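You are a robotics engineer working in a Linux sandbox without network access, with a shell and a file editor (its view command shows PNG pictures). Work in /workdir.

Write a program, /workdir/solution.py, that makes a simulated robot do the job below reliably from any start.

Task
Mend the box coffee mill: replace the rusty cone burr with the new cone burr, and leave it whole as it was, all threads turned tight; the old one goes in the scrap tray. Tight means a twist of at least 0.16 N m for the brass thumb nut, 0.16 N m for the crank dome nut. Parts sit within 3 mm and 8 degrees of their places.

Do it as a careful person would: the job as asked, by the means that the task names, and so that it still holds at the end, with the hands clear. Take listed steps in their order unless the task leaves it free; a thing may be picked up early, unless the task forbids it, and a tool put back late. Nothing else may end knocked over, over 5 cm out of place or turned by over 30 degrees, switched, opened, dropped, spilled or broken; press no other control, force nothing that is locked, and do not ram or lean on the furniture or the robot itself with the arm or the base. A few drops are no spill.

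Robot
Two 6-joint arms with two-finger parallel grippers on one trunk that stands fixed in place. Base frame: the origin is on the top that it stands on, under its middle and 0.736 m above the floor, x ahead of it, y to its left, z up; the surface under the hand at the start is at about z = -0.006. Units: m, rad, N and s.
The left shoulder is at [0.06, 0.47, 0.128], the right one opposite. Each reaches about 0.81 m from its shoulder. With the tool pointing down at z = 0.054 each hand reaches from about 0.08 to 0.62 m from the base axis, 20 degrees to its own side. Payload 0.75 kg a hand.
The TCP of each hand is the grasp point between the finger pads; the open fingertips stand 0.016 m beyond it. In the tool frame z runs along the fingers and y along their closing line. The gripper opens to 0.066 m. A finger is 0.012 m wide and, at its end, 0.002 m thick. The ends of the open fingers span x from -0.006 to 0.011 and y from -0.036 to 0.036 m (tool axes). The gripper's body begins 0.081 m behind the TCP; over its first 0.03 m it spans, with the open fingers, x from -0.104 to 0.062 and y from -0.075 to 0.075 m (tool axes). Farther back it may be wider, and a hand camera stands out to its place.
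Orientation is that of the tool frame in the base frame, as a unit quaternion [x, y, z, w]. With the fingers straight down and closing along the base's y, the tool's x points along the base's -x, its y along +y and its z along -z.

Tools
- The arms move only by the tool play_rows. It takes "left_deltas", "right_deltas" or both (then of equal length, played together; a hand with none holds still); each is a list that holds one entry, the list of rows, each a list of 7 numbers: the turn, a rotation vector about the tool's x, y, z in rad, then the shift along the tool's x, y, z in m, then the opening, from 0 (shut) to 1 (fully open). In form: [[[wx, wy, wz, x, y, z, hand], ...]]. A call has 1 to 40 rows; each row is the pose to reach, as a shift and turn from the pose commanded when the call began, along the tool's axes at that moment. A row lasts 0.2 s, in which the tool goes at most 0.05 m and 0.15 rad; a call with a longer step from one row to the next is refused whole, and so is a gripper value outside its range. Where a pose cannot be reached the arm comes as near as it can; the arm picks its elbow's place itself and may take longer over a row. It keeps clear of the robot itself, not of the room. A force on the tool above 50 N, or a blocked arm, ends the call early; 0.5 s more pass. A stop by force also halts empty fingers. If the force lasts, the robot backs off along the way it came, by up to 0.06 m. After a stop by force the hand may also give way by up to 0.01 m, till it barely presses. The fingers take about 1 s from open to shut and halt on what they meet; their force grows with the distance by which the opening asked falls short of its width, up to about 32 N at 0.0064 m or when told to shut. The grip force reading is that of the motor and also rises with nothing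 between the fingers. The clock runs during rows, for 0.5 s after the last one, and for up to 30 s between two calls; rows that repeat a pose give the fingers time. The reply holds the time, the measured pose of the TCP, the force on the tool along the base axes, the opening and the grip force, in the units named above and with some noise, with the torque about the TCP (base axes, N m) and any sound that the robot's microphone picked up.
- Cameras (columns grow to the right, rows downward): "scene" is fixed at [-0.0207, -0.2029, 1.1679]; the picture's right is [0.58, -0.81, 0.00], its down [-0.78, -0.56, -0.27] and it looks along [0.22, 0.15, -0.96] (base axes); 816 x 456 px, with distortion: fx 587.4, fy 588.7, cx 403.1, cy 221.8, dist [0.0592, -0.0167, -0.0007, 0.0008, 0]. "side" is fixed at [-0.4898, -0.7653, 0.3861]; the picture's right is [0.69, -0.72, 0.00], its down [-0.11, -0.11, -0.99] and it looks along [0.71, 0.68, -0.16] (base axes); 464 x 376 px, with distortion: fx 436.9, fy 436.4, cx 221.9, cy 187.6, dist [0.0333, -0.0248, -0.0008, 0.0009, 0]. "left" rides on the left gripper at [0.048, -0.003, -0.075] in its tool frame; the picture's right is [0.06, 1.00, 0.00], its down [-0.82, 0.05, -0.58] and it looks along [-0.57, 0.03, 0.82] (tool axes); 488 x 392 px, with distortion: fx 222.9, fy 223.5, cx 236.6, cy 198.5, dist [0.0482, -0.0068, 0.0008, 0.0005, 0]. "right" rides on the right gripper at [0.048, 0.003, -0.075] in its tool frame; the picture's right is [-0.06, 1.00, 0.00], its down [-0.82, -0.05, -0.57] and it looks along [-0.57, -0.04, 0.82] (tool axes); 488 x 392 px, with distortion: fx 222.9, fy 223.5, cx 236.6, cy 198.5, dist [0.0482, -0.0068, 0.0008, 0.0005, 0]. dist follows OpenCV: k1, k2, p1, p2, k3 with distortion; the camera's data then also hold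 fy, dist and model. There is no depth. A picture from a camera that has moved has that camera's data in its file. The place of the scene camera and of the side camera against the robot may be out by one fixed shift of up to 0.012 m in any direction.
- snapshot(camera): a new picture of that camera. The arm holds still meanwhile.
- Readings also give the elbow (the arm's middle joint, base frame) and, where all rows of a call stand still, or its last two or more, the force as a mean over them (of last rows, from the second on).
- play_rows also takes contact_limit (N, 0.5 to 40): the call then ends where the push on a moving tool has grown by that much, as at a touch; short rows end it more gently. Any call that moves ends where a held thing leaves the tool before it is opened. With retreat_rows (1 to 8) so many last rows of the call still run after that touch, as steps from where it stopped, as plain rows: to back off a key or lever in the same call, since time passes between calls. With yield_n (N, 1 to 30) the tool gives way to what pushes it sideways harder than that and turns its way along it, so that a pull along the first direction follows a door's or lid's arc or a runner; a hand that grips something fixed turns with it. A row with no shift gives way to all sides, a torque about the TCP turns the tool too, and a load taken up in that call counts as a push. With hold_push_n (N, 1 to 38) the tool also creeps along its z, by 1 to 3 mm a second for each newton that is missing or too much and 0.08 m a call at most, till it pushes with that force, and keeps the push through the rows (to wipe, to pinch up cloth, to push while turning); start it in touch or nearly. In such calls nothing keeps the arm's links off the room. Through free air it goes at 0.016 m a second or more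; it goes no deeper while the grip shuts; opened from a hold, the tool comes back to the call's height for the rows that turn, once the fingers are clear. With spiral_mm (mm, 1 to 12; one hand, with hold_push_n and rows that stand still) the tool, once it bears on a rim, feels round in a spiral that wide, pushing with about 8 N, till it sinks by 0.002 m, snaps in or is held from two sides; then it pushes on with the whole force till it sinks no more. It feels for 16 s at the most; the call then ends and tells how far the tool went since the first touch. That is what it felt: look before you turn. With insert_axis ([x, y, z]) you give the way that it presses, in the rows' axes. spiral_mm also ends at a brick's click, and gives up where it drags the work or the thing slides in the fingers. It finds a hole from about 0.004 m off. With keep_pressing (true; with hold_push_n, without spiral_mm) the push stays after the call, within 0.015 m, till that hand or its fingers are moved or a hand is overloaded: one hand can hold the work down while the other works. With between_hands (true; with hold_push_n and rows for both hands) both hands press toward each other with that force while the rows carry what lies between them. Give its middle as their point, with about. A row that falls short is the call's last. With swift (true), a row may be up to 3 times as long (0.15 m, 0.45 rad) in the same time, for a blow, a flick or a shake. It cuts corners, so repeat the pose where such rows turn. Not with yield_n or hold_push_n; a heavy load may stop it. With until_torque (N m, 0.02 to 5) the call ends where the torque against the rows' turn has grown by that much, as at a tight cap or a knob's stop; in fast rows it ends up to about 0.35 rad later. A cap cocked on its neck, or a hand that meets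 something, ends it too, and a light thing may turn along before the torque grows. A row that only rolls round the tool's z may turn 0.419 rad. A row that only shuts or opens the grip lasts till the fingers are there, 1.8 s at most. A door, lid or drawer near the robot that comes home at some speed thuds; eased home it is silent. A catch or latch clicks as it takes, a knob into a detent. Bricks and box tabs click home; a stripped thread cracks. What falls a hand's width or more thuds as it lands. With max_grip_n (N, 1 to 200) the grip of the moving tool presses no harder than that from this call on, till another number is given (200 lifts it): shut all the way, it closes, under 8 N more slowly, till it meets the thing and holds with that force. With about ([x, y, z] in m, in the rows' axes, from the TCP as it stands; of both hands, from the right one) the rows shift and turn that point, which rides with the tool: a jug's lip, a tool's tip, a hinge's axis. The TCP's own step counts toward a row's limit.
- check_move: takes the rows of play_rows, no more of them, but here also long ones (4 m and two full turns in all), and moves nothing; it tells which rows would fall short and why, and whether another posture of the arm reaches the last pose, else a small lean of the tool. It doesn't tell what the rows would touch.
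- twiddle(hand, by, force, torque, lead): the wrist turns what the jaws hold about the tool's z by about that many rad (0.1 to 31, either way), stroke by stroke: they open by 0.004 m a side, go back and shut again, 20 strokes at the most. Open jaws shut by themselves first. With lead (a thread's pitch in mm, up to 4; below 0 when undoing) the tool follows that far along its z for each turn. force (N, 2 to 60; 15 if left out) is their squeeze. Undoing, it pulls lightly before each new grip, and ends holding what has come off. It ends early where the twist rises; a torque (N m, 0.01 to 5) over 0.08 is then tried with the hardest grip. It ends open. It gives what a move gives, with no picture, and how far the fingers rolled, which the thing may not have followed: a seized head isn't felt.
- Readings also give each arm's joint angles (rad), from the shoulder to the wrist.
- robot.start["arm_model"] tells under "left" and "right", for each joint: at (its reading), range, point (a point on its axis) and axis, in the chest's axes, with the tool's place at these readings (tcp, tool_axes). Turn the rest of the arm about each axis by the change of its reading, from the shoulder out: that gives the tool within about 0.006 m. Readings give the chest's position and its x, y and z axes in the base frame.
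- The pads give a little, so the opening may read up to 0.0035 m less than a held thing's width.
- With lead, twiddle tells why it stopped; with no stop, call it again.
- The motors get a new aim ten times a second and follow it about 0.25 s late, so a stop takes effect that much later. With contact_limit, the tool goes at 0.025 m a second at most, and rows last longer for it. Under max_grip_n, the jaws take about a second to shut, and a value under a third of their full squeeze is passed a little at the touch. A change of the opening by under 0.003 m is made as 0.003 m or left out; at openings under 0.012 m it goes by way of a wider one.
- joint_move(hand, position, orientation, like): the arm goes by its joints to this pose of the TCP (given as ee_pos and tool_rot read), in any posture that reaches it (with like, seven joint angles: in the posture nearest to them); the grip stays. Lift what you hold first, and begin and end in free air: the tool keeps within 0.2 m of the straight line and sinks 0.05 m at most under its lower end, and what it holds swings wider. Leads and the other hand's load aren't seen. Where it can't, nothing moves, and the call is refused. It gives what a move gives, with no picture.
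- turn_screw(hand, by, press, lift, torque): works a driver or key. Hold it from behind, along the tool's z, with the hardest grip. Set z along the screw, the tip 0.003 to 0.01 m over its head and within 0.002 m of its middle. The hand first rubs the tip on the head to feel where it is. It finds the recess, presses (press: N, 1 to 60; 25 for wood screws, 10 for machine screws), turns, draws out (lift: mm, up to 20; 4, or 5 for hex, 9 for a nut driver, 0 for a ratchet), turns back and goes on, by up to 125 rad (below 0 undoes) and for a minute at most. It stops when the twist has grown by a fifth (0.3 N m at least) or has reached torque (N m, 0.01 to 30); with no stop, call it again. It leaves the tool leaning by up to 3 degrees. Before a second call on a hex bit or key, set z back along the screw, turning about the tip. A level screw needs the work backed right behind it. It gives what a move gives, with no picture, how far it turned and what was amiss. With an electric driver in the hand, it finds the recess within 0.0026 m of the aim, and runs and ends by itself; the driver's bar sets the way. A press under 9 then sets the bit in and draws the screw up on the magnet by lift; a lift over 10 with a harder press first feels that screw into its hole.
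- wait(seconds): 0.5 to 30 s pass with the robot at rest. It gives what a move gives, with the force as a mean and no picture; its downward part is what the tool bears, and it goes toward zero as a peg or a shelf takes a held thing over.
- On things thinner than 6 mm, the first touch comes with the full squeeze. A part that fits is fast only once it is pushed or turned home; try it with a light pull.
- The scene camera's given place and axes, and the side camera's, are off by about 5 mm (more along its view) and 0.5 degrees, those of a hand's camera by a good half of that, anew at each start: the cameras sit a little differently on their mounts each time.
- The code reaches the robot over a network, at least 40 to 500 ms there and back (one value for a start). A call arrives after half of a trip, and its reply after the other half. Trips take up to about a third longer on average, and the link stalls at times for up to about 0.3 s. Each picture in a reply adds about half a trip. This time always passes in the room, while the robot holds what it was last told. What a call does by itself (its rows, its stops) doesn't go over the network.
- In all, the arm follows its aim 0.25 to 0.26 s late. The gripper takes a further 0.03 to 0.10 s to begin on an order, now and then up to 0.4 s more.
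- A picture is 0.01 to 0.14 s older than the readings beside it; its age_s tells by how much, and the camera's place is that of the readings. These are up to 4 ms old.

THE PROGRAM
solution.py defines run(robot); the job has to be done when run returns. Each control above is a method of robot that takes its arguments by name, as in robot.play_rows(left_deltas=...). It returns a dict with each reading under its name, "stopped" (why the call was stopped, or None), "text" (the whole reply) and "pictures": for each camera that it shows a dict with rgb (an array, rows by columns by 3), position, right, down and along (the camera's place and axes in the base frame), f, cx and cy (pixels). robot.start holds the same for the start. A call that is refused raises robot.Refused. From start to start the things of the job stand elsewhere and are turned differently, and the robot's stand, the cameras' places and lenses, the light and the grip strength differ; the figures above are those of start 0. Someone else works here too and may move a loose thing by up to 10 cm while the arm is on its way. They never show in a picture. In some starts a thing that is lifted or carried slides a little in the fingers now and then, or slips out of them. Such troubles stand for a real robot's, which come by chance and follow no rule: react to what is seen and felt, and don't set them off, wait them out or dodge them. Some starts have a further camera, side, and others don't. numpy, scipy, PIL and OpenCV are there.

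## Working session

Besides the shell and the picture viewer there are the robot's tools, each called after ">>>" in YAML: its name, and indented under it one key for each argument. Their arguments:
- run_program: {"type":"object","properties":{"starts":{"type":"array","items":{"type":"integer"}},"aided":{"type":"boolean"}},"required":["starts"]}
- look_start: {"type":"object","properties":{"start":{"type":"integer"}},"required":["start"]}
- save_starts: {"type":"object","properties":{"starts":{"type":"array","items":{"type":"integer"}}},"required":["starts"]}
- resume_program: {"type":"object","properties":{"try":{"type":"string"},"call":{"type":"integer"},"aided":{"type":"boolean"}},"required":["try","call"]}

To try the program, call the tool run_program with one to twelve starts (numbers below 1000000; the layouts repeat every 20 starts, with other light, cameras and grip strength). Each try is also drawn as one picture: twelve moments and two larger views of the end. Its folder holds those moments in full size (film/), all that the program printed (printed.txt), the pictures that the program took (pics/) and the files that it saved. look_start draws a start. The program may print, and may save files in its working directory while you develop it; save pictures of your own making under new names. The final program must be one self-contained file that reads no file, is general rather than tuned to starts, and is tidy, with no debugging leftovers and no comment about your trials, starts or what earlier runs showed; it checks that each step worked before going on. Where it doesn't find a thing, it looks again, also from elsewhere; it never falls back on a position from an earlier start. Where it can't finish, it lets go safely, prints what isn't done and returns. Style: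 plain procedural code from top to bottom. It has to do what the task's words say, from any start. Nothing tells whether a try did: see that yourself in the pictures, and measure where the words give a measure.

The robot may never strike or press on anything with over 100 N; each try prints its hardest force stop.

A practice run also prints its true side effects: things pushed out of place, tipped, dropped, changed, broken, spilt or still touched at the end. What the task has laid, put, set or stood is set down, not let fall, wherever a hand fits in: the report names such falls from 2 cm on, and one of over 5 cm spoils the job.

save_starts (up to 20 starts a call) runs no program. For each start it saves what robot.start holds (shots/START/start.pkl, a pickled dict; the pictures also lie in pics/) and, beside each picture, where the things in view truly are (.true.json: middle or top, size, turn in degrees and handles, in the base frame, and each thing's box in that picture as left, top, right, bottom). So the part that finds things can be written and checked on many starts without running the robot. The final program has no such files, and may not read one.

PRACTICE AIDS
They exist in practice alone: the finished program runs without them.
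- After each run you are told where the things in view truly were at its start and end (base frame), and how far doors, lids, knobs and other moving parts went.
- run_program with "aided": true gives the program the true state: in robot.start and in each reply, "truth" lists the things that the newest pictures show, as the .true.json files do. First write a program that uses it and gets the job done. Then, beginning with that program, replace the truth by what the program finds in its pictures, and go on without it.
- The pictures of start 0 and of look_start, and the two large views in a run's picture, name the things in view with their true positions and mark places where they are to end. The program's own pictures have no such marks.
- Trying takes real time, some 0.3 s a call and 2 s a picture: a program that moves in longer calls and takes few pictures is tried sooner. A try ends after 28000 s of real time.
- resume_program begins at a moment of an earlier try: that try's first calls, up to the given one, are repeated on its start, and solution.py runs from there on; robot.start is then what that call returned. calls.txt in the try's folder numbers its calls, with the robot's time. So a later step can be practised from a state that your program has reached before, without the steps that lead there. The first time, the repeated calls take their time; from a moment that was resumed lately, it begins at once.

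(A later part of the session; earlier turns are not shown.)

```bash
cd /workdir; cat src/00_head.py src/10_pose.py src/20_model.py
```

```text
"""Replace the rusty cone burr of a box coffee mill.

The mill is taken apart from the top down, its parts are stood on free spots of
the table, the burrs are swapped, and the mill is built up again.

The arms' readings are a few millimetres and degrees out, so all aiming is done
by sight: the outlines of simple solid models are fitted to the pictures, and
one Kalman filter keeps the poses of the parts, the size of the mill and the
errors of the arms and cameras.
"""
from types import SimpleNamespace

import cv2
import numpy as np
from scipy.spatial.transform import Rotation

MM = 0.001
DEG = np.pi / 180
HANDS = ("left", "right")
FULL_OPENING = 0.066
TIP = 0.016  # the fingertips stand this far beyond the TCP


class Trouble(Exception):
    """A step did not work out."""


class Lost(Trouble):
    """A thing is nowhere to be seen."""


# ---------------------------------------------------------------- poses

def pose(place=(0, 0, 0), turn=(0, 0, 0)):
    T = np.eye(4)
    T[:3, :3] = cv2.Rodrigues(np.array(turn, float))[0]
    T[:3, 3] = place
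    return T


def upright(place, yaw=0.0):
    return pose(place, (0, 0, yaw))


def raised(T, height):
    return pose((0, 0, height)) @ T


def inv(T):
    out = np.eye(4)
    out[:3, :3] = T[:3, :3].T
    out[:3, 3] = -T[:3, :3].T @ T[:3, 3]
    return out


def twist(T):
    """A pose as six numbers: rotation vector, then shift."""
    return np.r_[Rotation.from_matrix(T[:3, :3]).as_rotvec(), T[:3, 3]]


def untwist(six):
    return pose(six[3:], six[:3])


def apply(T, points):
    return np.asarray(points) @ T[:3, :3].T + T[:3, 3]


def adjoint(T):
    """Carries a small twist from the frame T into the frame that T is given in."""
    R = T[:3, :3]
    return np.block([[R, np.zeros((3, 3))], [np.cross(T[:3, 3], R.T).T, R]])


def from_axes(axes, place):
    return pose(place, Rotation.from_matrix(np.array(axes).T).as_rotvec())


def wrap(angle):
    return (angle + np.pi) % (2 * np.pi) - np.pi


def yaw_of(T):
    return np.arctan2(T[1, 0], T[0, 0])


def tilt_of(T):
    return np.arccos(np.clip(T[2, 2], -1, 1))


def tipped(T, tilt):
    """The pose with another tilt toward the same side."""
    side = np.arctan2(T[1, 2], T[0, 2])
    return pose(T[:3, 3], (tilt - tilt_of(T)) * np.array([-np.sin(side), np.cos(side), 0])) @ pose(-T[:3, 3]) @ T


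def pointing_down(place, heading, ahead=0.0, aside=0.0):
    """A tool pose whose camera faces the heading; the fingers lean ahead and to the left."""
    lean = pose(turn=(0, -ahead, 0)) @ pose(turn=(aside, 0, 0))
    return upright(place, heading) @ lean @ np.diag([-1.0, 1, -1, 1])


def lean_of(tool):
    return np.pi - tilt_of(tool)


def heading_of(tool):
    return np.arctan2(-tool[0, 1], tool[1, 1])


# ---------------------------------------------------------------- shapes
# In millimetres, for a mill 150 mm wide; the true size is measured. A part's
# frame lies on its bore at its lowest point.

ROOM, WOOD, RED, BRASS, IRON, STEEL, BEECH, RUST, BLUE, MIRROR = range(10)

# Mean and spread of (red - green, green - blue, log brightness) for each stuff.
TONES = np.array([
    [[-.03, -.03, 5.9], [.06, .06, .6]],
    [[.10, .02, 5.2], [.06, .05, .6]],
    [[.36, -.01, 5.1], [.14, .05, .6]],
    [[.09, .25, 5.7], [.07, .10, .6]],
    [[.00, -.02, 4.9], [.04, .04, .6]],
    [[-.01, -.03, 5.7], [.06, .06, .7]],
    [[.09, .08, 6.0], [.05, .05, .5]],
    [[.17, .06, 5.1], [.08, .06, .6]],
    [[-.12, -.16, 5.3], [.06, .07, .6]],
    [[.03, .02, 5.5], [.15, .15, 1.]]])


def lathe(stuff, profile, at=(0, 0)):
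    """An upright solid of revolution from (radius, height) pairs."""
    profile = np.array(profile, float)
    radius, heights = profile[:, 0].max(), profile[:, 1]
    return dict(stuff=stuff, profile=profile, frame=pose((*at, 0)),
                low=np.array([-radius, -radius, heights.min() - 0.01]),
                high=np.array([radius, radius, heights.max() + 0.01]))


def block(stuff, low, high, rounding=0.0):
    return dict(stuff=stuff, frame=np.eye(4), rounding=rounding,
                low=np.array(low, float), high=np.array(high, float))


def tray_shape(x, y):
    """An open tray, from half its length and half its width."""
    walls = [((-x, -y), (3.4 - x, y)), ((x - 3.4, -y), (x, y)), ((-x, -y), (x, 3.4 - y)), ((-x, y - 3.4), (x, y))]
    return [block(BLUE, (1 - x, 1 - y, 0), (x - 1, y - 1, 3.5))] + [block(BLUE, (*a, 0), (*b, 27.5)) for a, b in walls]


STUD = 75 / 2 ** 0.5
CONE = [(0, 0), (15.4, 0), (15, 7), (11, 20), (11, 30), (10.4, 31), (0, 31)]
THUMB_NUT = [lathe(MIRROR, [(3.3, 0), (8, 0), (8, 4.7), (12.55, 4.7), (12.55, 13)]),
             lathe(BRASS, [(12.55, 13), (11.6, 14), (3.3, 14), (3.3, 0)])]
SHAPES = {
    "mill": [block(WOOD, (-75, -75, 78), (75, 75, 92), 5),
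             block(WOOD, (-75, -75, 0), (75, 75, 14), 5),
             block(WOOD, (-62, -62, 10), (62, 62, 82), 1),
             lathe(IRON, [(33.2, 92), (33.2, 96), (0, 96)]),
             block(STEEL, (-6, -6, 96), (6, 6, 165)),
             block(STEEL, (-4, -4, 165), (4, 4, 176)),
             lathe(STEEL, [(2.9, 176), (2.9, 188.2), (0, 188.2)]),
             lathe(STEEL, [(2.9, 92), (2.9, 133.7), (0, 133.7)], (STUD, -STUD)),
             lathe(STEEL, [(2.9, 92), (2.9, 133.7), (0, 133.7)], (-STUD, STUD))],
    "rusty burr": [lathe(RUST, CONE)],
    "new burr": [lathe(MIRROR, CONE)],
    "ring burr": [lathe(STEEL, [(17, 0), (26, 0), (25.6, 22), (11.8, 22), (17, 0.1)])],
    "hopper": [lathe(RED, [(16, 26), (24.2, 26), (24.2, 31.7), (20.8, 31.7), (33.8, 47.5), (39, 65.7),
                           (35.8, 65.7), (31, 47.5), (16.4, 31)]),
               block(RED, (22, -8, 26), (75, 8, 29.5)),
               block(RED, (-75, -8, 26), (-22, 8, 29.5)),
               lathe(RED, [(0, 0.4), (9.4, 0.4), (9.4, 30), (0, 30)], (75, 0)),
               lathe(RED, [(0, 0.4), (9.4, 0.4), (9.4, 30), (0, 30)], (-75, 0))],
    "near thumb nut": THUMB_NUT,
    "far thumb nut": THUMB_NUT,
    "crank": [lathe(IRON, [(0, 0), (11, 0), (11, 12), (0, 12)]),
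              block(IRON, (8, -6, 0), (97, 6, 7.5)),
              lathe(BEECH, [(5.5, 7.5), (12.4, 27.7), (10, 35), (5, 39), (0, 39)], (90, 0))],
    "dome nut": [lathe(MIRROR, [(0, 0), (8.3, 0), (8.3, 3.5), (12.65, 3.5), (12.65, 12), (0, 18.5)])],
    "tray": tray_shape(54, 42),
}

# Where each part belongs, in the mill's frame (the drawer faces its -x).
SEATS = {
    "rusty burr": upright((0, 0, 0.096)),
    "new burr": upright((0, 0, 0.096)),
    "ring burr": upright((0, 0, 0.096)),
    "hopper": upright((0, 0, 0.092), -45 * DEG),
    "near thumb nut": upright((-STUD * MM, STUD * MM, 0.122)),
    "far thumb nut": upright((STUD * MM, -STUD * MM, 0.122)),
    "crank": upright((0, 0, 0.166), np.pi),
    "dome nut": upright((0, 0, 0.178)),
}

NUTS = ("dome nut", "near thumb nut", "far thumb nut")
ROUND = (*NUTS, "rusty burr", "new burr", "ring burr")  # their turn does not show, so none is looked for

# How a part may lie after a fall: its tilt about x in degrees, and the height of its frame.
TUMBLED = {
    "rusty burr": [(102, 16)],
    "new burr": [(102, 16)],
    "ring burr": [(90, 26), (180, 22)],
    "hopper": [(60, 8)],
    "near thumb nut": [(90, 12.3), (180, 14)],
    "far thumb nut": [(90, 12.3), (180, 14)],
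    "crank": [(76, 10.7), (-76, 10.7)],
    "dome nut": [(90, 12.3), (170, 18.5)],
}

# A finger's outline as its camera sees it (tool axes; y from the pad), from
# the outer knuckle over the tip to the root of the pad.
FINGER = np.array([(24, 70, -42), (23, 27, -40), (19, 25, -37), (8.42, 1.38, 16), (8.2, 0.1, 16),
                   (-1.3, -0.1, 16), (-21.63, 5.59, -40), (-32.5, 8.6, -70)]) * MM

# Balls that cover the fingers, the rail, the cameras and the wrist: centre in
# tool axes, radius, and the side whose finger carries the ball.
HAND_BALLS = np.array([(3, 2, 10, 5, 1), (3, -2, 10, 5, -1), (1, 7, -14, 10, 1), (1, -7, -14, 10, -1),
                       (0, 15, -42, 20, 1), (0, -15, -42, 20, -1), (0, 48, -100, 34, 0), (0, -48, -100, 34, 0),
                       (-76, 0, -108, 34, 0), (45, 0, -90, 22, 0), (0, 0, -150, 42, 0)]) * (MM, MM, MM, MM, 1)
```

```bash
cd /workdir; cat src/30_fit.py src/40_state.py
```

```text
# ---------------------------------------------------------------- fitting outlines to a picture

def to_pixels(pic, xy):
    k1, k2, p1, p2, k3 = pic.get("dist", np.zeros(5))
    x, y = xy[..., 0], xy[..., 1]
    r2 = np.minimum(x * x + y * y, 3.0)
    gain = 1 + r2 * (k1 + r2 * (k2 + r2 * k3))
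    u = x * gain + 2 * p1 * x * y + p2 * (r2 + 2 * x * x)
    v = y * gain + 2 * p2 * x * y + p1 * (r2 + 2 * y * y)
    return np.stack([pic["f"] * u + pic["cx"], pic.get("fy", pic["f"]) * v + pic["cy"]], -1)


def project(pic, points):
    """Pixels of points given in the camera's frame."""
    return to_pixels(pic, points[..., :2] / np.maximum(points[..., 2:], 1e-3))


def placed(shape, T, scale):
    """Each solid of a shape with its maps to and from the frame that T is given in."""
    maps = [T @ np.diag([scale * MM] * 3 + [1]) @ solid["frame"] for solid in shape]
    return [(solid, out, np.linalg.inv(out)) for solid, out in zip(shape, maps)]


def hit_lathe(profile, eye, rays):
    (r0, z0), (r1, z1) = profile[:-1].T, profile[1:].T
    flat = z1 == z0
    flare = np.where(flat, 0, (r1 - r0) / (z1 - z0))
    r_eye, dz = r0 + flare * (eye[2] - z0), rays[:, 2:]
    a = (rays[:, :2] ** 2).sum(1)[:, None] - (flare * dz) ** 2
    b = (rays[:, :2] @ eye[:2])[:, None] - r_eye * flare * dz
    root = np.sqrt(b * b - a * (eye[:2] @ eye[:2] - r_eye ** 2))
    t = (z0 - eye[2]) / dz
    r = np.hypot(eye[0] + t * rays[:, :1], eye[1] + t * rays[:, 1:2])
    depth = np.where(flat & ((r - r0) * (r - r1) <= 0) & (t > 0), t, np.inf)
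    for t in ((-b - root) / a, (-b + root) / a):
        z = eye[2] + t * dz
        depth = np.minimum(depth, np.where(~flat & ((z - z0) * (z - z1) <= 0) & (t > 0), t, np.inf))
    return depth.min(1)


def hit_block(solid, eye, rays, depth):
    rounding = solid["rounding"]
    if not rounding:
        return depth
    for _ in range(12):
        at = eye + depth[:, None] * rays
        core = np.clip(at, solid["low"] + rounding, solid["high"] - rounding)
        gap = np.linalg.norm(at - core, axis=1) - rounding
        depth = depth + gap / np.linalg.norm(rays, axis=1)
    return np.where(gap < 0.1, depth, np.inf)


def cast(solids, xy):
    """Depth and stuff of what each of the camera's rays meets first."""
    view = np.c_[xy, np.ones(len(xy))]
    depth, stuff = np.full(len(xy), 9.0), np.full(len(xy), ROOM)
    with np.errstate(all="ignore"):
        for solid, _, back in solids:
            eye, rays = back[:3, 3], view @ back[:3, :3].T
            a, b = (solid["low"] - eye) / rays, (solid["high"] - eye) / rays
            enter, leave = np.minimum(a, b).max(1), np.maximum(a, b).min(1)
            some = np.flatnonzero((enter < leave) & (leave > 0) & (enter < depth))
            if not len(some):
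                continue
            if "profile" in solid:
                t = hit_lathe(solid["profile"], eye, rays[some])
            else:
                t = hit_block(solid, eye, rays[some], enter[some])
            nearer = t < depth[some]
            depth[some[nearer]], stuff[some[nearer]] = t[nearer], solid["stuff"]
    return depth, stuff


def along_line(a, b, step):
    """Rows of (point, tangent) along a straight edge."""
    length = np.linalg.norm(b - a)
    count = int(length / step + 0.5)
    share = (np.arange(count) + 0.5) / max(count, 1)
    return np.c_[a + np.outer(share, b - a), np.tile((b - a) / length, (count, 1))]


def lathe_outline(profile, eye, step):
    rows = []
    for r, z in profile[profile[:, 0] > 0]:
        angle = np.linspace(0, 2 * np.pi, int(2 * np.pi * r / step) + 3, endpoint=False)
        c, s = np.cos(angle), np.sin(angle)
        rows.append(np.c_[r * c, r * s, z + 0 * c, -s, c, 0 * c])
    for (r0, z0), (r1, z1) in zip(profile[:-1], profile[1:]):
        if z1 > z0:
            graze = (r0 + (r1 - r0) / (z1 - z0) * (eye[2] - z0)) / max(np.hypot(*eye[:2]), 1e-6)
            for side in (1, -1) if abs(graze) < 1 else ():
                angle = np.arctan2(eye[1], eye[0]) + side * np.arccos(graze)
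                c, s = np.cos(angle), np.sin(angle)
                rows.append(along_line(np.array([r0 * c, r0 * s, z0]), np.array([r1 * c, r1 * s, z1]), step))
    return np.vstack(rows)


def block_outline(solid, eye, step):
    rows, rounding = [np.zeros((0, 6))], solid["rounding"]
    ends = np.array([solid["low"] + rounding, solid["high"] - rounding])
    for i, j, k in ((0, 1, 2), (1, 2, 0), (2, 0, 1)):
        for side_j, side_k in ((0, 0), (0, 1), (1, 0), (1, 1)):
            edge = ends.copy()
            edge[:, j], edge[:, k] = ends[side_j, j], ends[side_k, k]
            if rounding:
                sight = eye - edge[0]
                normal = np.array([-sight[k], sight[j]]) / np.hypot(sight[j], sight[k])
                normal *= np.sign(normal[0] * (side_j - 0.5))
                if normal[1] * (side_k - 0.5) <= 0:
                    continue
                edge[:, [j, k]] += rounding * normal
            rows.append(along_line(edge[0], edge[1], step))
    return np.vstack(rows)


def visible_edges(pic, solids, others):
    """Points on the edges that should show, their normals in the picture and the stuff on either side."""
    points, tangents = [], []
    for solid, out, back in solids:
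        eye = back[:3, 3]
        step = pic["spacing"] * np.linalg.norm(eye - (solid["low"] + solid["high"]) / 2) / pic["f"]
        rows = lathe_outline(solid["profile"], eye, step) if "profile" in solid else block_outline(solid, eye, step)
        points.append(apply(out, rows[:, :3]))
        tangents.append(rows[:, 3:] @ out[:3, :3].T)
    points, tangents = np.vstack(points), np.vstack(tangents)
    uv = np.round(project(pic, points)).astype(int)
    shown = (points[:, 2] > 0.02) & (uv > 2).all(1) & (uv < np.array(pic["hidden"].shape[::-1]) - 3).all(1)
    shown[shown] = pic["hidden"][uv[shown, 1], uv[shown, 0]] == 0
    points, normals = points[shown], normals_in_picture(points[shown], tangents[shown])
    beside = points[:, :2] / points[:, 2:] + np.array([-2.2, -0.4, 0.4, 2.2])[:, None, None] * normals / pic["f"]
    depth, stuff = (x.reshape(4, -1) for x in cast(solids + others, beside.reshape(-1, 2)))
    behind = depth[1:3] / points[:, 2] - 1
    shown = (behind.max(0) > -0.008) & (np.abs(behind).min(0) < 0.048)
    shown &= (stuff[0] == stuff[1]) & (stuff[2] == stuff[3])
    weight = np.where(stuff[1] != stuff[2], 1.0, np.where(np.abs(behind[0] - behind[1]) > 0.03, 0.5, 0.35))
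    return dict(points=points[shown], normals=normals[shown], sides=stuff[1:3, shown], weight=weight[shown])


def normals_in_picture(points, tangents):
    run = tangents[:, :2] - points[:, :2] / points[:, 2:] * tangents[:, 2:]
    return np.c_[run[:, 1], -run[:, 0]] / (np.linalg.norm(run, axis=1)[:, None] + 1e-12)


def tones(rgb):
    total = np.maximum(rgb.sum(-1), 0) + 24
    return np.stack([(rgb[..., 0] - rgb[..., 1]) / total, (rgb[..., 1] - rgb[..., 2]) / total, np.log(total)], -1)


def likeness(tone, stuff):
    """How well tones (0 to 1) suit a stuff."""
    misfit = (((tone - TONES[stuff, 0]) / TONES[stuff, 1]) ** 2).sum(-1)
    return np.exp(-0.5 * np.maximum(misfit - 3, 0))


def probe(pic, edges, reach):
    """Offsets (pixels) and strengths of the steps in colour across each edge, in half-pixel columns."""
    points, normals, (minus, plus) = edges["points"], edges["normals"], edges["sides"][:, :, None]
    offsets = np.arange(-2 * reach - 4, 2 * reach + 5) * 0.5
    colour = 0
    for aside in (-1.2, 1.2, 0):
        shift = offsets[None, :, None] * normals[:, None] + aside * (normals[:, ::-1] * (-1, 1))[:, None]
        uv = to_pixels(pic, (points[:, :2] / points[:, 2:])[:, None] + shift / pic["f"]).astype(np.float32)
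        colour = colour + cv2.remap(pic["soft"], uv, None, cv2.INTER_CUBIC, borderMode=cv2.BORDER_REPLICATE) / 3
    free = cv2.remap(pic["hidden"], uv, None, cv2.INTER_NEAREST, borderValue=1)[:, 4:-4] == 0
    tone = tones(colour)
    suits = free * likeness(tone[:, :-8], minus) * likeness(tone[:, 8:], plus)
    change = TONES[plus, 0] - TONES[minus, 0]
    way = change / (TONES[plus, 1] ** 2 + TONES[minus, 1] ** 2)
    due, got = (way * change).sum(2), (way * (tone[:, 8:] - tone[:, :-8])).sum(2)
    suits *= np.where(due > 1, np.clip(got / (0.4 * due + 1e-9), 0, 1), 1)
    steepness = np.linalg.norm(colour[:, 5:-3] - colour[:, 3:-5], axis=2)
    a, b, c = steepness[:, :-2], steepness[:, 1:-1], steepness[:, 2:]
    peak = (b > a) & (b >= c)
    above_grain = np.maximum(b - 1.5, 0)
    return (offsets[5:-5] + peak * 0.25 * (a - c) / np.minimum(a - 2 * b + c, -1e-6),
            peak * suits[:, 1:-1] * above_grain / (above_grain + pic["faint"]))


def search(strength, weight, slopes, spread, prior, so_far, blur):
    """A coarse random search for the small twist that puts most edges on steps in colour."""
    rng = np.random.default_rng(0)
    some = rng.permutation(len(slopes))[:350]
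    strength, weight, slopes = strength[some].astype(np.float32), weight[some], slopes[some]
    best = np.zeros((1, 6))
    while True:
        table = cv2.GaussianBlur(strength, (int(blur * 6) * 2 + 1, 1), 2 * blur) * 5 * blur
        table = np.minimum(table, 0.8) * weight[:, None] / weight.sum()
        table[:, [0, -1]] = 0
        tries = np.repeat(best, 1500 // len(best), 0)
        tries = np.vstack([best, tries + rng.multivariate_normal(np.zeros(6), spread, len(tries))])
        columns = np.clip(np.round(2 * tries @ slopes.T).astype(int) + table.shape[1] // 2, 0, table.shape[1] - 1)
        merit = table[np.arange(len(table)), columns].sum(1)
        merit -= 0.003 * ((tries + so_far) @ prior * (tries + so_far)).sum(1)
        best = tries[np.argsort(-merit)[:30]]
        if blur <= 1.2:
            return best[0]
        spread, blur = 0.5 * np.cov(best.T) + 0.03 * spread, max(0.6 * blur, 1.2)


def fit(pic, edges_at, guess, spread):
    """Fits a body's pose in the camera's frame. Gives the twist from the guess, its
    information matrix and the share of the outline that was found."""
    prior, T, reach = np.linalg.inv(spread), guess, None
    for turn in range(4):
        edges = edges_at(T)
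        points, normals, weight = edges["points"], edges["normals"], edges["weight"]
        if weight.sum() < 8:
            return np.zeros(6), np.zeros((6, 6)), 0.0
        pull = np.c_[normals, -(normals * points[:, :2]).sum(1) / points[:, 2]] * pic["f"] / points[:, 2:] @ T[:3, :3]
        slopes = np.c_[np.cross(apply(inv(T), points), pull), pull]
        last = reach == 4
        if reach is None:
            reach = int(np.clip(3 * np.percentile(np.sqrt((slopes @ spread * slopes).sum(1)), 90), 4, 60))
        else:
            reach = max(4, reach // 4)
        offsets, strength = probe(pic, edges, reach)
        so_far, step = twist(inv(guess) @ T), np.zeros(6)
        if reach > 4:
            step = search(strength, weight, slopes, spread * 0.06 ** turn, prior, so_far, reach / 5)
        for slack in (2, 1.5, 1, 0.8, 0.7, 0.7):
            misses = offsets - (slopes @ step)[:, None]
            chosen = np.arange(len(points)), (strength * np.exp(-0.5 * (misses / (1.5 * slack)) ** 2)).argmax(1)
            found = weight * strength[chosen] * np.exp(-0.5 * (misses[chosen] / slack) ** 2)
            info = slopes.T @ (slopes * found[:, None])
            step = step + np.linalg.solve(info + prior, slopes.T @ (found * misses[chosen]) - prior @ (so_far + step))
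        T = T @ untwist(step)
        if last:
            break
    pic.setdefault("marks", []).append((apply(T @ inv(T @ inv(untwist(step))), points), found / weight))  #DEV
    return twist(inv(guess) @ T), info, found.sum() / weight.sum()


# ---------------------------------------------------------------- the arms' geometry

STRAIGHTEST_ELBOW = 0.5


def make_arm(start, hand):
    model, chest = start["arm_model"][hand], np.round(start["chest position"], 3)
    used = [i for i, axis in enumerate(model["axis"]) if np.linalg.norm(axis) > 0.5]
    arm = SimpleNamespace(used=used, opening=1.0, strain=np.zeros(6), holds=None)
    arm.zero, arm.range = np.array(model["at"])[used], np.array(model["range"])[used]
    arm.points, arm.axes = np.array(model["point"])[used] + chest, np.array(model["axis"])[used]
    arm.axes /= np.linalg.norm(arm.axes, axis=1)[:, None]
    arm.home = from_axes(model["tool_axes"], model["tcp"] + chest)
    arm.q, arm.width = arm.zero.copy(), start[hand + "_gripper_width"]
    arm.wrist = apply(inv(arm.home), arm.points[4])
    stretched = forward(arm, np.array([0, 0, STRAIGHTEST_ELBOW, 0, 0, 0]))[2]
    arm.span = np.linalg.norm(stretched[4] - stretched[1])
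    return arm


def forward(arm, q):
    """The tool's pose, its Jacobian (tool axes) and the joints' places."""
    T, axes, points = np.eye(4), [], []
    for axis, point, angle in zip(arm.axes, arm.points, q - arm.zero):
        axes.append(T[:3, :3] @ axis)
        points.append(apply(T, point))
        joint = pose(turn=axis * angle)
        joint[:3, 3] = point - joint[:3, :3] @ point
        T = T @ joint
    T, axes, points = T @ arm.home, np.array(axes), np.array(points)
    return T, np.c_[axes @ T[:3, :3], np.cross(axes, T[:3, 3] - points) @ T[:3, :3]].T, points


def inverse(arm, T, q):
    """Joint angles near q for a tool pose, and whether the arm can take them."""
    for _ in range(20):
        now, slopes, _ = forward(arm, q)
        miss = twist(inv(now) @ T)
        if np.abs(miss).max() < 1e-5:
            break
        step = np.linalg.solve(slopes.T @ slopes + 1e-6 * np.eye(6), slopes.T @ miss)
        q = q + step * min(1, 0.5 / np.abs(step).max())
    inside = (q > arm.range[:, 0] + (0.1, 0.05, 0.25, 0.1, 0.05, 0.1)) & (q < arm.range[:, 1] - (0.1, 0.05, 0.1, 0.1, 0.02, 0.1))
    return q, np.abs(miss).max() < 1e-4 and inside.all()


def camera_pose(pic):
    return from_axes([pic["right"], pic["down"], pic["along"]], pic["position"])


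# ---------------------------------------------------------------- what is known, and how well

def make_world(robot):
    """Every frame has a parent, a pose in that parent and six rows of the covariance."""
    w = SimpleNamespace(robot=robot, parent={}, local={}, seated=set(SEATS) - {"new burr"},
                        shapes=dict(SHAPES), scale=1.0, tried=[], views=[], last_seen={})
    w.arms = {hand: make_arm(robot.start, hand) for hand in HANDS}
    w.errors = {hand + kind: np.zeros(6) for hand in HANDS for kind in (" joints", " slack")}
    names = ["scale", "table", "scene camera", "left camera", "right camera", *SHAPES, *w.errors]
    w.rows = {name: slice(6 * i, 6 * i + 6) for i, name in enumerate(names)}
    w.cov = np.zeros((6 * len(names),) * 2)
    loosen(w, "scale", [0.04, 0, 0, 0, 0, 0])
    attach(w, "table", None, pose((0, 0, -0.004)), doubt(0, 0, 0, 5))
    for part in w.seated:
        w.parent[part], w.local[part] = "mill", SEATS[part]
    attach(w, "scene camera", None, camera_pose(robot.start["pictures"]["scene"]), doubt(0.5, 0.5, 7, 10))
    for hand, arm in w.arms.items():
        loosen(w, hand + " joints", np.array([1.5, 0.7, 0.7, 3, 2, 3]) * DEG)
        seen_from = camera_pose(robot.start["pictures"][hand])
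        arm.mount = inv(arm.home) @ seen_from
        attach(w, hand + " camera", hand, seen_from, doubt(0.3, 0.3, 3, 3))
    return w


def imagined(w):
    """A copy to try a guess on."""
    return SimpleNamespace(**dict(vars(w), parent=dict(w.parent), local=dict(w.local), seated=set(w.seated),
                                  errors=dict(w.errors), cov=w.cov.copy()))


def doubt(tilt, yaw, across, height):
    """Standard deviations of a pose, from degrees and millimetres."""
    return np.array([tilt * DEG, tilt * DEG, yaw * DEG, across * MM, across * MM, height * MM])


def loosen(w, name, sigmas):
    """Adds doubt along a frame's own axes or, for a thing on the table, along the table's."""
    axes = np.kron(np.eye(2), w.local[name][:3, :3]) if w.parent.get(name) == "table" else np.eye(6)
    axes[:, 2] *= name not in ROUND
    w.cov[w.rows[name], w.rows[name]] += axes.T @ np.diag(np.square(sigmas)) @ axes


def forget(w, name):
    w.cov[w.rows[name], :] = w.cov[:, w.rows[name]] = 0


def attach(w, name, parent, T, sigmas):
    """From now on the frame rides with the parent; T is its pose in the base frame."""
    local = inv(where(w, parent)) @ T
    if parent == "mill":
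        local[:3, 3] /= w.scale
    w.parent[name], w.local[name] = parent, local
    w.seated.discard(name)
    forget(w, name)
    loosen(w, name, sigmas)


def true_joints(w, hand):
    return w.arms[hand].q + w.errors[hand + " joints"] + w.errors[hand + " slack"]


def sized(w, T):
    return pose(T[:3, 3] * (w.scale - 1)) @ T


def where(w, name):
    """The best guess of a frame's true pose in the base frame."""
    if name is None:
        return np.eye(4)
    if name in HANDS:
        return forward(w.arms[name], true_joints(w, name))[0]
    parent = w.parent[name]
    return where(w, parent) @ (sized(w, w.local[name]) if parent == "mill" else w.local[name])


def seat_of(w, part):
    return where(w, "mill") @ sized(w, SEATS[part])


def located(w):
    """The things whose places are known."""
    return [name for name in SHAPES if w.parent.get(name) in (*HANDS, *w.parent)]


def sensitivity(w, name, camera):
    """How the pose of a frame, seen from a camera, changes with each row of the state."""
    slopes, back = np.zeros((6, len(w.cov))), inv(where(w, name))
    for frame, sign in ((name, 1), (camera, -1)):
        while frame is not None:
            carry = sign * adjoint(back @ where(w, frame))
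            if frame in HANDS:
                carry = carry @ forward(w.arms[frame], true_joints(w, frame))[1]
                slopes[:, w.rows[frame + " joints"]] += carry
                slopes[:, w.rows[frame + " slack"]] += carry
                break
            slopes[:, w.rows[frame]] += carry
            frame = w.parent[frame]
    if name not in HANDS:
        origin = where(w, "mill" if w.parent[name] == "mill" else name)[:3, 3]
        slopes[3:, w.rows["scale"].start] = back[:3, :3] @ (where(w, camera)[:3, 3] - origin)
    return slopes


def learn(w, slopes, spread, step, info):
    """The Kalman update for one fitted pose."""
    gain = w.cov @ slopes.T
    change = gain @ np.linalg.solve(spread, step)
    w.cov -= gain @ info @ np.linalg.inv(np.eye(6) + spread @ info) @ gain.T
    w.cov = (w.cov + w.cov.T) / 2
    w.scale *= 1 + change[w.rows["scale"].start]
    for name in w.local:
        w.local[name] = w.local[name] @ untwist(change[w.rows[name]])
    for name in w.errors:
        w.errors[name] = w.errors[name] + change[w.rows[name]]


# ---------------------------------------------------------------- looking

def finger_outlines(w, hand):
    return [(FINGER + (0, w.arms[hand].width / 2, 0)) * (1, side, 1) for side in (-1, 1)]


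def hand_balls(tool, opening):
    """Balls (centre, radius) that stand for the gripper."""
    centres = HAND_BALLS[:, :3] + np.outer(HAND_BALLS[:, 4], (0, opening / 2, 0))
    return np.c_[apply(tool, centres), HAND_BALLS[:, 3]]


def prepare(w, camera, pic):
    pic = dict(pic, camera=camera + " camera", hidden=np.zeros(pic["rgb"].shape[:2], np.uint8))
    pic["soft"] = cv2.GaussianBlur(pic["rgb"].astype(np.float32), (0, 0), 0.7)
    pic["spacing"] = 3.0 if camera in HANDS else 1.5  # pixels between the points of an outline
    pic["faint"] = 4  # the step in colour that counts as half an edge
    if camera in HANDS:
        arm = w.arms[camera]
        arm.q = inverse(arm, camera_pose(pic) @ inv(arm.mount), arm.q)[0]
        for outline in finger_outlines(w, camera):
            uv = project(pic, apply(inv(w.local[pic["camera"]]), outline))
            uv = np.vstack([uv, (uv[-1, 0], 2000), (uv[0, 0], 2000)])
            cv2.fillPoly(pic["hidden"], [np.round(uv).astype(np.int32)], 1)
        pic["hidden"] = cv2.dilate(pic["hidden"], np.ones((7, 7), np.uint8))
    else:
        for hand, arm in w.arms.items():
            tool, _, joints = forward(arm, true_joints(w, hand))
            balls = np.vstack([np.c_[np.linspace(a, b, 9), [0.06] * 9] for a, b in zip(joints, joints[1:])]
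                              + [hand_balls(tool, arm.width) + (0, 0, 0, 0.012)])
            centres = apply(inv(where(w, pic["camera"])), balls[:, :3])
            for (u, v), radius in zip(project(pic, centres), pic["f"] * balls[:, 3] / centres[:, 2]):
                cv2.circle(pic["hidden"], (int(u), int(v)), int(radius), 1, -1)
    return pic


def snapshot(w, camera):
    return prepare(w, camera, w.robot.snapshot(camera=camera)["pictures"][camera])


def match(w, pic, name):
    """Fits one body (the mill with all that is seated on it) without believing it yet."""
    to_camera = inv(where(w, pic["camera"]))
    group = [name] + (sorted(w.seated) if name == "mill" else [])
    members = [(w.shapes[part], inv(where(w, name)) @ where(w, part)) for part in group]
    others = [solid for part in located(w) if part not in group
              for solid in placed(w.shapes[part], to_camera @ where(w, part), w.scale)]

    def edges_at(T):
        return visible_edges(pic, [s for shape, at in members for s in placed(shape, T @ at, w.scale)], others)

    slopes = sensitivity(w, name, pic["camera"])
    spread = slopes @ w.cov @ slopes.T + np.diag(doubt(0.15, 0.1, 0.15, 0.25) ** 2)
    step, info, share = fit(pic, edges_at, to_camera @ where(w, name), spread)
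    return SimpleNamespace(update=(slopes, spread, step, info), share=share)


def track(w, pic, name, creep, jump, least=0.22):
    """Measures a body that has most likely stayed within creep, but may have jumped."""
    fits = []
    for sigmas in (creep, jump):
        guess = imagined(w)
        loosen(guess, name, sigmas)
        fits.append(match(guess, pic, name))
    jumped = fits[1].share > max(fits[0].share + 0.08, 0.28)
    found = fits[int(jumped)]
    if found.share >= least:
        loosen(w, name, jump if jumped else creep)
        learn(w, *found.update)
    _tracked(w, pic, name, fits, jumped, found.share >= least)  #DEV
    return found.share >= least


def calibrate_camera(w, hand):
    """Finds how the hand's camera sits from the outlines of its fingers."""
    pic = snapshot(w, hand)
    pic["hidden"][:] = 0
    rows = []
    for side, outline in zip((1, -1), finger_outlines(w, hand)):
        for i in (2, 4, 5):
            rows.append(along_line(outline[i], outline[i + 1], 1.2 * MM)[1:-1] * (1, 1, 1, side, side, side))
    rows = np.vstack(rows)

    def edges_at(T):
        points = apply(T, rows[:, :3])
        return dict(points=points, normals=normals_in_picture(points, rows[:, 3:] @ T[:3, :3].T),
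                    sides=np.repeat([[IRON], [ROOM]], len(rows), 1), weight=np.ones(len(rows)))

    slopes = sensitivity(w, hand, pic["camera"])
    spread = slopes @ w.cov @ slopes.T + np.diag(doubt(0.1, 0.1, 0.15, 0.15) ** 2)
    step, info, share = fit(pic, edges_at, inv(w.local[pic["camera"]]), spread)
    if share > 0.4:
        learn(w, slopes, spread, step, info)
    return share > 0.4
```

```bash
cd /workdir; cat src/50_move.py src/60_find.py
```

```text
# ---------------------------------------------------------------- moving

JOINT_SLACK = np.array([0.06, 0.06, 0.08, 0.15, 0.2, 0.15]) * DEG
BEARING = 1.6  # the shoulder's lead, in dead bands, with which the hand sinks 3 mm or bears down with 2 N
ASLANT = 27 * DEG  # fingers that lean more than this lean a lot
REST = {"left": pointing_down((0.24, 0.44, 0.32), 0), "right": pointing_down((0.24, -0.44, 0.32), 0)}


def take_readings(w, reply):
    for hand, arm in w.arms.items():
        T = pose(reply[hand + "_ee_pos"], Rotation.from_quat(reply[hand + "_tool_rot"]).as_rotvec())
        q = inverse(arm, T, np.array(reply[hand + "_joint angles"])[arm.used])[0]
        kept = np.exp(-np.abs(q - arm.q).max() / 0.3)
        rows = w.rows[hand + " slack"]
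        w.errors[hand + " slack"] *= kept
        w.cov[rows, :] *= kept
        w.cov[:, rows] *= kept
        loosen(w, hand + " slack", JOINT_SLACK * np.sqrt(1 - kept ** 2))
        arm.q, arm.width = q, reply[hand + "_gripper_width"]


def dead_band(arm, q):
    """How far each joint's command has to lead before it overcomes the friction."""
    reach = np.hypot(*(forward(arm, q)[0][:2, 3] - arm.points[0, :2]))
    return np.array([2.5, 26 * reach, 6.5, 3, 3.5, 2.5]) * 1e-3


def commanded(arm, q, strain):
    """The pose to command for the joints to rest at q; strain is each joint's lead, in dead bands."""
    return forward(arm, q + dead_band(arm, q) * (strain - (0, 1, 1.4, 0, 0, 0)))[0]


def felt_strain(arm, force):
    """The shoulder's and the elbow's strain, from the force that their motors' torque shows at the wrist."""
    T, slopes, _ = forward(arm, arm.q)
    force = T[:3, :3].T @ force
    torque = -slopes.T @ np.r_[np.cross(arm.wrist, force), force]
    return (0.007 * torque / dead_band(arm, arm.q))[1:3] + (0.35, 0.1)


def send(w, hand, rows, **options):
    """Plays rows; tells whether a stop that was asked for ended them."""
    arm = w.arms[hand]
    aim = forward(arm, arm.q)[0] @ untwist(rows[-1][:6])
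    reply = w.robot.play_rows(**{hand + "_deltas": [np.array(rows).tolist()]}, **options)
    take_readings(w, reply)
    arm.twist = -where(w, hand)[:3, 2] @ reply[hand + "_ft_torque"]
    felt = felt_strain(arm, reply[hand + "_ft_force"])
    margin = np.array([1, 2]) * (0 if reply["stopped"] or "hold_push_n" in options else 0.6 if arm.holds else 0.25)
    arm.strain[1:3] = np.clip(arm.strain[1:3], felt - margin, felt + margin)
    miss = twist(inv(aim) @ forward(arm, arm.q)[0])
    if "out of reach" in reply["text"] and np.linalg.norm(miss * (0.1, 0.1, 0.1, 1, 1, 1)) > 0.02:
        raise Trouble(f"the {hand} arm cannot get there")
    if arm.holds and arm.width < 0.4 * GRIPS[arm.holds].width:
        part, arm.holds = arm.holds, None
        attach(w, part, "table", where(w, part), np.zeros(6))
        raise Trouble(f"the {part} has slipped out of the fingers")
    if reply["stopped"] and not {"until_torque", "spiral_mm"} & set(options):
        raise Trouble(reply["stopped"])
    return bool(reply["stopped"])


def play(w, hand, joints, bearing=False):
    """Takes the arm through true joint angles, allowing for its errors and friction."""
    arm, before, strain = w.arms[hand], true_joints(w, hand), np.zeros(6)
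    error, aims = before - arm.q, [commanded(arm, arm.q, arm.strain)]
    for q in joints:
        strain, before = np.clip(strain + (q - before) / 0.004, -1, 1), q
        if bearing:
            strain[1] = BEARING
        aims += between(aims[-1], commanded(arm, q - error, strain), 0.048, 0.14)
    for first in range(0, len(aims) - 1, 40):
        arm.strain = strain.copy()
        send(w, hand, [[*twist(inv(aims[first]) @ T), arm.opening] for T in aims[first + 1:first + 41]])
    if bearing:
        sunk = (arm.q + error - before) / dead_band(arm, arm.q)
        arm.strain[1] = max(arm.strain[1] - sunk[1], 1)


def between(a, b, step=0.028, turn=0.1):
    """Poses along the straight way from a to b, without a."""
    spin, shift = twist(inv(a) @ b)[:3], b[:3, 3] - a[:3, 3]
    count = int(max(np.linalg.norm(shift) / step, np.linalg.norm(spin) / turn)) + 1
    return [pose(shift * i / count) @ a @ pose(turn=spin * i / count) for i in range(1, count + 1)]


def posture(arm, T, q=None):
    """Joint angles for a pose, and how far the fingers had to lean outward to get there."""
    out = T[:2, 3] - arm.points[0, :2]
    bearing = np.arctan2(out[1], out[0])
    if q is None:
        sense = arm.axes[0, 2]
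        q = np.array([sense * bearing, 0.2, 1.3, 0, 1.6, sense * wrap(bearing - heading_of(T))])
    tips = pose(apply(T, (0, 0, TIP)))
    for lean in np.array([0, 1, 2, 3, 4, 6, 8, 11, 14, 18, 22, 28, 35, 45]) * DEG:
        leant = tips @ pose(turn=lean * np.array([np.sin(bearing), -np.cos(bearing), 0])) @ inv(tips) @ T
        if np.linalg.norm(apply(leant, arm.wrist) - arm.points[1]) < arm.span:
            break
    q, possible = inverse(arm, leant, q)
    return q, lean if possible else np.inf


def joints_along(arm, q, poses):
    joints = [q]
    for T in poses:
        joints.append(posture(arm, T, joints[-1])[0])
    return joints[1:]


def move(w, hand, T, step=0.028):
    play(w, hand, joints_along(w.arms[hand], true_joints(w, hand), between(where(w, hand), T, step)))


def drawn_back(T, distance):
    """A tool pose drawn back upward or, if the fingers lean a lot, along them."""
    return raised(T, distance) if lean_of(T) < ASLANT else T @ pose((0, 0, -distance))


def way_up(arm, q, T, height):
    """Joint angles from a pose straight up to a height; fingers that lean a lot are straightened on the way."""
    top = raised(tipped(T, max(tilt_of(T), np.pi - ASLANT)), max(height - T[2, 3], 0))
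    return [q] + joints_along(arm, q, between(T, top))


def travel(w, hand, T):
    """Rises above the mill, swings over with the arm drawn in, and comes down to T."""
    other = HANDS[hand == "left"]
    if T is not REST[hand] and np.linalg.norm(where(w, other)[:2, 3] - REST[other][:2, 3]) > 0.08:
        travel(w, other, REST[other])
    arm, now = w.arms[hand], where(w, hand)
    hang = max(-end[2, :3] @ w.local[arm.holds][:3, 3] for end in (now, T)) if arm.holds else TIP
    height = (0.205 if w.parent.get("crank", "mill") == "mill" else 0.19) * w.scale + 0.015 + hang
    up, down = way_up(arm, true_joints(w, hand), now, height), way_up(arm, posture(arm, T)[0], T, height)
    change = down[-1] - up[-1]
    distance = np.linalg.norm(T[:2, 3] - now[:2, 3])
    share = np.linspace(0, 1, int(max(distance / 0.02, abs(change[5]) / 0.08)) + 2)[1:-1, None]
    across = up[-1] + change * (1 - np.cos(np.pi * share)) / 2
    drawn_in = (posture(arm, REST[hand])[0] - across) * (0, 1, 1, 1, 1, 0)
    play(w, hand, up[1:] + list(across + min(distance, 0.4) * np.sin(np.pi * share) * drawn_in) + down[::-1])


def nudge(w, hand, T, point, level=1.5 * MM, bearing=False):
    """Brings a point (tool axes) to where it would be with the tool at T, if possible by the wrist alone."""
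    q = true_joints(w, hand)
    now, slopes, _ = forward(w.arms[hand], q)
    carry = adjoint(pose(-apply(now, point)) @ now)
    slopes, miss = carry @ slopes, np.r_[(carry @ twist(inv(now) @ T))[:3], apply(T, point) - apply(now, point)]
    joints, aims = ([3, 4, 5], [2, 3, 4]) if abs(miss[5]) < level else ([1, 3, 4, 5], [2, 3, 4, 5])
    step = np.zeros(6)
    step[joints] = np.linalg.solve(slopes[np.ix_(aims, joints)], miss[aims])
    if bearing:
        play(w, hand, q + np.linspace(np.zeros(6), step, int(abs(step[5]) / 0.035) + 2), bearing=True)
    elif np.hypot(*(miss - slopes @ step)[:2]) > 1.2 * DEG or np.abs(step[:5]).max() > 0.05:
        play(w, hand, [posture(w.arms[hand], T, q)[0]])
    else:
        play(w, hand, [q + step])


def ease(w, hand):
    """Takes the strain off the joints."""
    if abs(w.arms[hand].strain[1]) > 0.7:
        play(w, hand, [true_joints(w, hand)])


def press(w, hand):
    """Leads the shoulder and the elbow so that the hand presses straight down with a few newtons, and stays so."""
    arm = w.arms[hand]
    aim = commanded(arm, arm.q, arm.strain)
    arm.strain = np.r_[0, felt_strain(arm, (0, 0, 4.5)), 0, 0, 0]
    send(w, hand, [[*twist(inv(aim) @ commanded(arm, arm.q, arm.strain)), arm.opening]])


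def in_place(w, hand, steps, **options):
    """Rolls the wrist and works the fingers, by (angle, opening) pairs, while the rest of the arm
    stands still. A positive angle is clockwise seen from above."""
    if w.arms[hand].opening > 0:
        ease(w, hand)
    w.arms[hand].opening = steps[-1][1] / FULL_OPENING
    return send(w, hand, [[0, 0, angle, 0, 0, 0, width / FULL_OPENING] for angle, width in steps], **options)


def grip(w, hand, width):
    in_place(w, hand, [(0, width)] * 2)
    return w.arms[hand].width


# ---------------------------------------------------------------- finding things on the table

CELL = 2 * MM
GRID = np.stack(np.meshgrid(np.arange(-0.16, 0.68, CELL), np.arange(-0.7, 0.8, CELL), indexing="ij"), -1)

# The round patch that gives a thing away from above: stuff, radius, place (mm), and the turns to try (degrees).
PATCHES = {
    "mill": (WOOD, 80, (0, 0, 70), range(0, 360, 15)),
    "tray": (BLUE, 48, (0, 0, 15), range(0, 180, 20)),
    "rusty burr": (RUST, 15, (0, 0, 18), [0]),
    "new burr": (MIRROR, 15, (0, 0, 14), [0]),
    "ring burr": (MIRROR, 26, (0, 0, 11), [0]),
    "hopper": (RED, 39, (0, 0, 47), range(0, 180, 15)),
    "near thumb nut": (BRASS, 13, (0, 0, 10), [0]),
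    "far thumb nut": (BRASS, 13, (0, 0, 10), [0]),
    "crank": (BEECH, 13, (90, 0, 28), range(0, 360, 15)),
    "dome nut": (MIRROR, 13, (0, 0, 9), [0]),
}


def cell_of(points):
    index = np.round((np.asarray(points)[..., :2] - GRID[0, 0]) / CELL).astype(int)
    return tuple(np.moveaxis(np.clip(index, 0, np.array(GRID.shape[:2]) - 1), -1, 0))


def blurred(cells, radius):
    return cv2.GaussianBlur(cells.astype(np.float32), (0, 0), radius / CELL)


def distance_to(cells):
    return cv2.distanceTransform((~cells).astype(np.uint8), cv2.DIST_L2, 5) * CELL


def from_above(w, pic, height):
    """The tones of a picture laid out on a level above the table, and the cells that it shows."""
    level = np.full(GRID.shape[:2], where(w, "table")[2, 3] + height)
    points = apply(inv(where(w, pic["camera"])), np.dstack([GRID, level]))
    uv = project(pic, points).astype(np.float32)
    hidden = cv2.remap(pic["hidden"], uv, None, cv2.INTER_NEAREST, borderValue=1)
    colour = cv2.remap(pic["soft"], uv, None, cv2.INTER_LINEAR, borderMode=cv2.BORDER_REPLICATE)
    return tones(colour), (hidden == 0) & (points[..., 2] > 0.03)


def bare_table(w, pic):
    """The cells where a picture shows nothing but the table (smooth regions of its tone), and that tone."""
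    tone, shown = from_above(w, pic, 0)
    steepness = np.linalg.norm(np.gradient(blurred(tone * (3, 3, 1), 2.5 * MM), axis=(0, 1)), axis=(0, 3))
    eye = where(w, pic["camera"])[:2, 3] if w.parent[pic["camera"]] else (0.15, 0)
    near = shown & (np.linalg.norm(GRID - eye, axis=2) < 0.3)
    smooth = shown & (steepness < 0.01 + 2 * np.percentile(steepness[near], 30))
    usual = np.median(tone[near & smooth & (likeness(tone, ROOM) > 0.5)], axis=0)
    count, labels, stats, _ = cv2.connectedComponentsWithStats((distance_to(~smooth) > 5 * MM).astype(np.uint8))
    regions = [i for i in range(1, count) if stats[i, cv2.CC_STAT_AREA] > 2000
               and (np.abs(np.median(tone[labels == i], axis=0) - usual) < (0.025, 0.025, 0.45)).all()]
    return distance_to(np.isin(labels, regions)) < 7 * MM, usual


def bulky(bare):
    """The cells under large things, which are taken to be tall too."""
    return distance_to(distance_to(bare) > 0.062) < 0.064


def stuff_toward(w, pic, cells, height):
    """Which known stuff a camera sees toward some cells of a level above the table."""
    to_camera = inv(where(w, pic["camera"]))
    known = [solid for name in located(w) for solid in placed(w.shapes[name], to_camera @ where(w, name), w.scale)]
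    rays = apply(to_camera @ where(w, "table"), np.c_[GRID[cells], np.full(cells.sum(), height)])
    stuff = np.full(cells.shape, ROOM)
    stuff[cells] = cast(known, rays[:, :2] / rays[:, 2:])[1]
    return stuff


def level_under(w, name, spots):
    """How far above the table a thing would rest: a part may have fallen on the mill's top."""
    if name not in SEATS:
        return np.zeros(spots.shape[:-1])
    mill = where(w, "mill")
    return 0.092 * w.scale * (np.abs((spots - mill[:2, 3]) @ mill[:2, :2]).max(-1) < 0.075 * w.scale)


def patch_merit(w, pic, name, level):
    """How much each cell of the table or of the mill's top looks like a lone patch of a thing's stuff and size."""
    stuff, radius, place, _ = PATCHES[name]
    height = level + place[2] * MM * (stuff != MIRROR)
    tone, shown = from_above(w, pic, height)
    bare, usual = bare_table(w, pic)
    if name in SEATS:
        known = stuff_toward(w, pic, level_under(w, name, GRID) > 0 if level else shown & ~bare, height)
        shown &= distance_to(~np.isin(known, (ROOM, WOOD if level else BLUE))) > 4 * MM
    if level:
        bare = ~shown | (likeness(tone, WOOD) > 0.5)

    def around(cells, distance):
        shifts = np.round(distance * MM / CELL * np.exp(1j * np.arange(0, 360, 15) * DEG))
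        return np.mean([np.roll(cells, (int(s.real), int(s.imag)), (0, 1)) for s in shifts], axis=0)

    if stuff == MIRROR:
        grey = (np.abs(tone - usual * (0.6, 0.6, 1)) < (0.06, 0.08, 1.1 if name == "ring burr" else 0.6)).all(2)
        merit = blurred(grey & shown & ~bare, 0.7 * radius * MM) ** 2
        return merit * np.maximum(around(bare, radius + 16), 0.8 * around(bare, radius + 28))
    suits = np.maximum(likeness(tone, stuff), likeness(tone, RED) * (name == "mill"))
    merit = blurred(suits * shown * ~bare, 0.6 * radius * MM)
    return merit * (1 - 0.8 * around(merit, 1.9 * radius)) * (blurred(bare, 0.08) > 0.1)


def likely_places(w, pic, name, region):
    """Where a picture may show a thing, with the merits of these places, the best first."""
    levels = level_under(w, name, GRID)
    merit = sum(patch_merit(w, pic, name, level) * region * (levels == level) for level in np.unique(levels))
    places, least = [], max(0.15, 0.5 * merit.max())
    while len(places) < 4 and merit.max() > least:
        best = np.unravel_index(merit.argmax(), merit.shape)
        places.append((merit[best], GRID[best]))
        merit[np.linalg.norm(GRID - GRID[best], axis=2) < 2 * PATCHES[name][1] * MM] = 0
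    return places


def ways_to_rest(name):
    return [(tilt * DEG, height * MM) for tilt, height in [(0, 0), *TUMBLED.get(name, [])]]


def nearest_rest(name, T):
    return min(ways_to_rest(name), key=lambda rest: abs(rest[0] - tilt_of(T)))


def stand(w, name, T, sigmas):
    """Notes that a thing rests under the pose T, and as like it as may be."""
    tilt, height = nearest_rest(name, T)
    height = where(w, "table")[2, 3] + level_under(w, name, T[:2, 3]) + height * w.scale
    attach(w, name, "table", raised(tipped(T, tilt), height - T[2, 3]), sigmas)


def poses_at(name, spot):
    """The poses to try for a thing whose patch is at a spot."""
    _, _, place, turns = PATCHES[name]
    return [upright((*spot[:2], 0), turn * DEG) @ pose(turn=(tilt, 0, 0)) @ pose(-np.array(place) * MM)
            for tilt, _ in ways_to_rest(name) for turn in (range(0, 360, 15) if abs(np.sin(tilt)) > 0.1 else turns)]


def sighting(w, pic, name, T):
    """The share of its outline that a thing shows, and its pose, if it rests at about T."""
    guess = imagined(w)
    stand(guess, name, T, doubt(0, 6, 3 if name in NUTS else 6, 0))
    seen = match(guess, pic, name)
    learn(guess, *seen.update)
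    return seen.share, where(guess, name)


def blotchiness(w, pic, name, T, spot):
    """How much the tones round a spot vary within each face of a round part at T, and within its background."""
    to_camera = inv(where(w, pic["camera"]))
    middle = apply(to_camera, spot)
    steps = np.linspace(-1.5, 1.5, 80) * PATCHES[name][1] * MM
    xy = (middle[:2] + np.stack(np.meshgrid(steps, steps), -1)) / middle[2]
    tone = tones(cv2.remap(pic["soft"], to_pixels(pic, xy).astype(np.float32), None, cv2.INTER_LINEAR)) * (3, 3, 1)
    xy, tone = xy.reshape(-1, 2), tone.reshape(-1, 3)
    depth, stuff = cast(placed(w.shapes[name], to_camera @ T, w.scale), xy)
    x, y, z = apply(inv(to_camera @ T), np.c_[xy, np.ones(len(xy))] * depth[:, None]).T / (MM * w.scale)
    hits = np.c_[np.hypot(x, y), z]
    detours = [np.linalg.norm(hits - a, axis=1) + np.linalg.norm(hits - b, axis=1) - np.linalg.norm(a - b)
               for solid in w.shapes[name] for a, b in zip(solid["profile"], solid["profile"][1:])]
    faces = (np.argmin(detours, axis=0) + 1) * (stuff != ROOM)
    return 1e-6 + sum(tone[faces == face].var(0).sum() * np.mean(faces == face) for face in np.unique(faces))


def sightings(w, pic, name, places):
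    """Poses in which a picture may show a thing, with their merits, the best first."""
    found = []
    for merit, spot in places:
        share, T = max((sighting(w, pic, name, T) for T in poses_at(name, spot)),
                       key=lambda pair: pair[0] * (0.9 if tilt_of(pair[1]) > 0.1 else 1))
        found.append((merit * share, T))
    return sorted(found, key=lambda pair: -pair[0])
```

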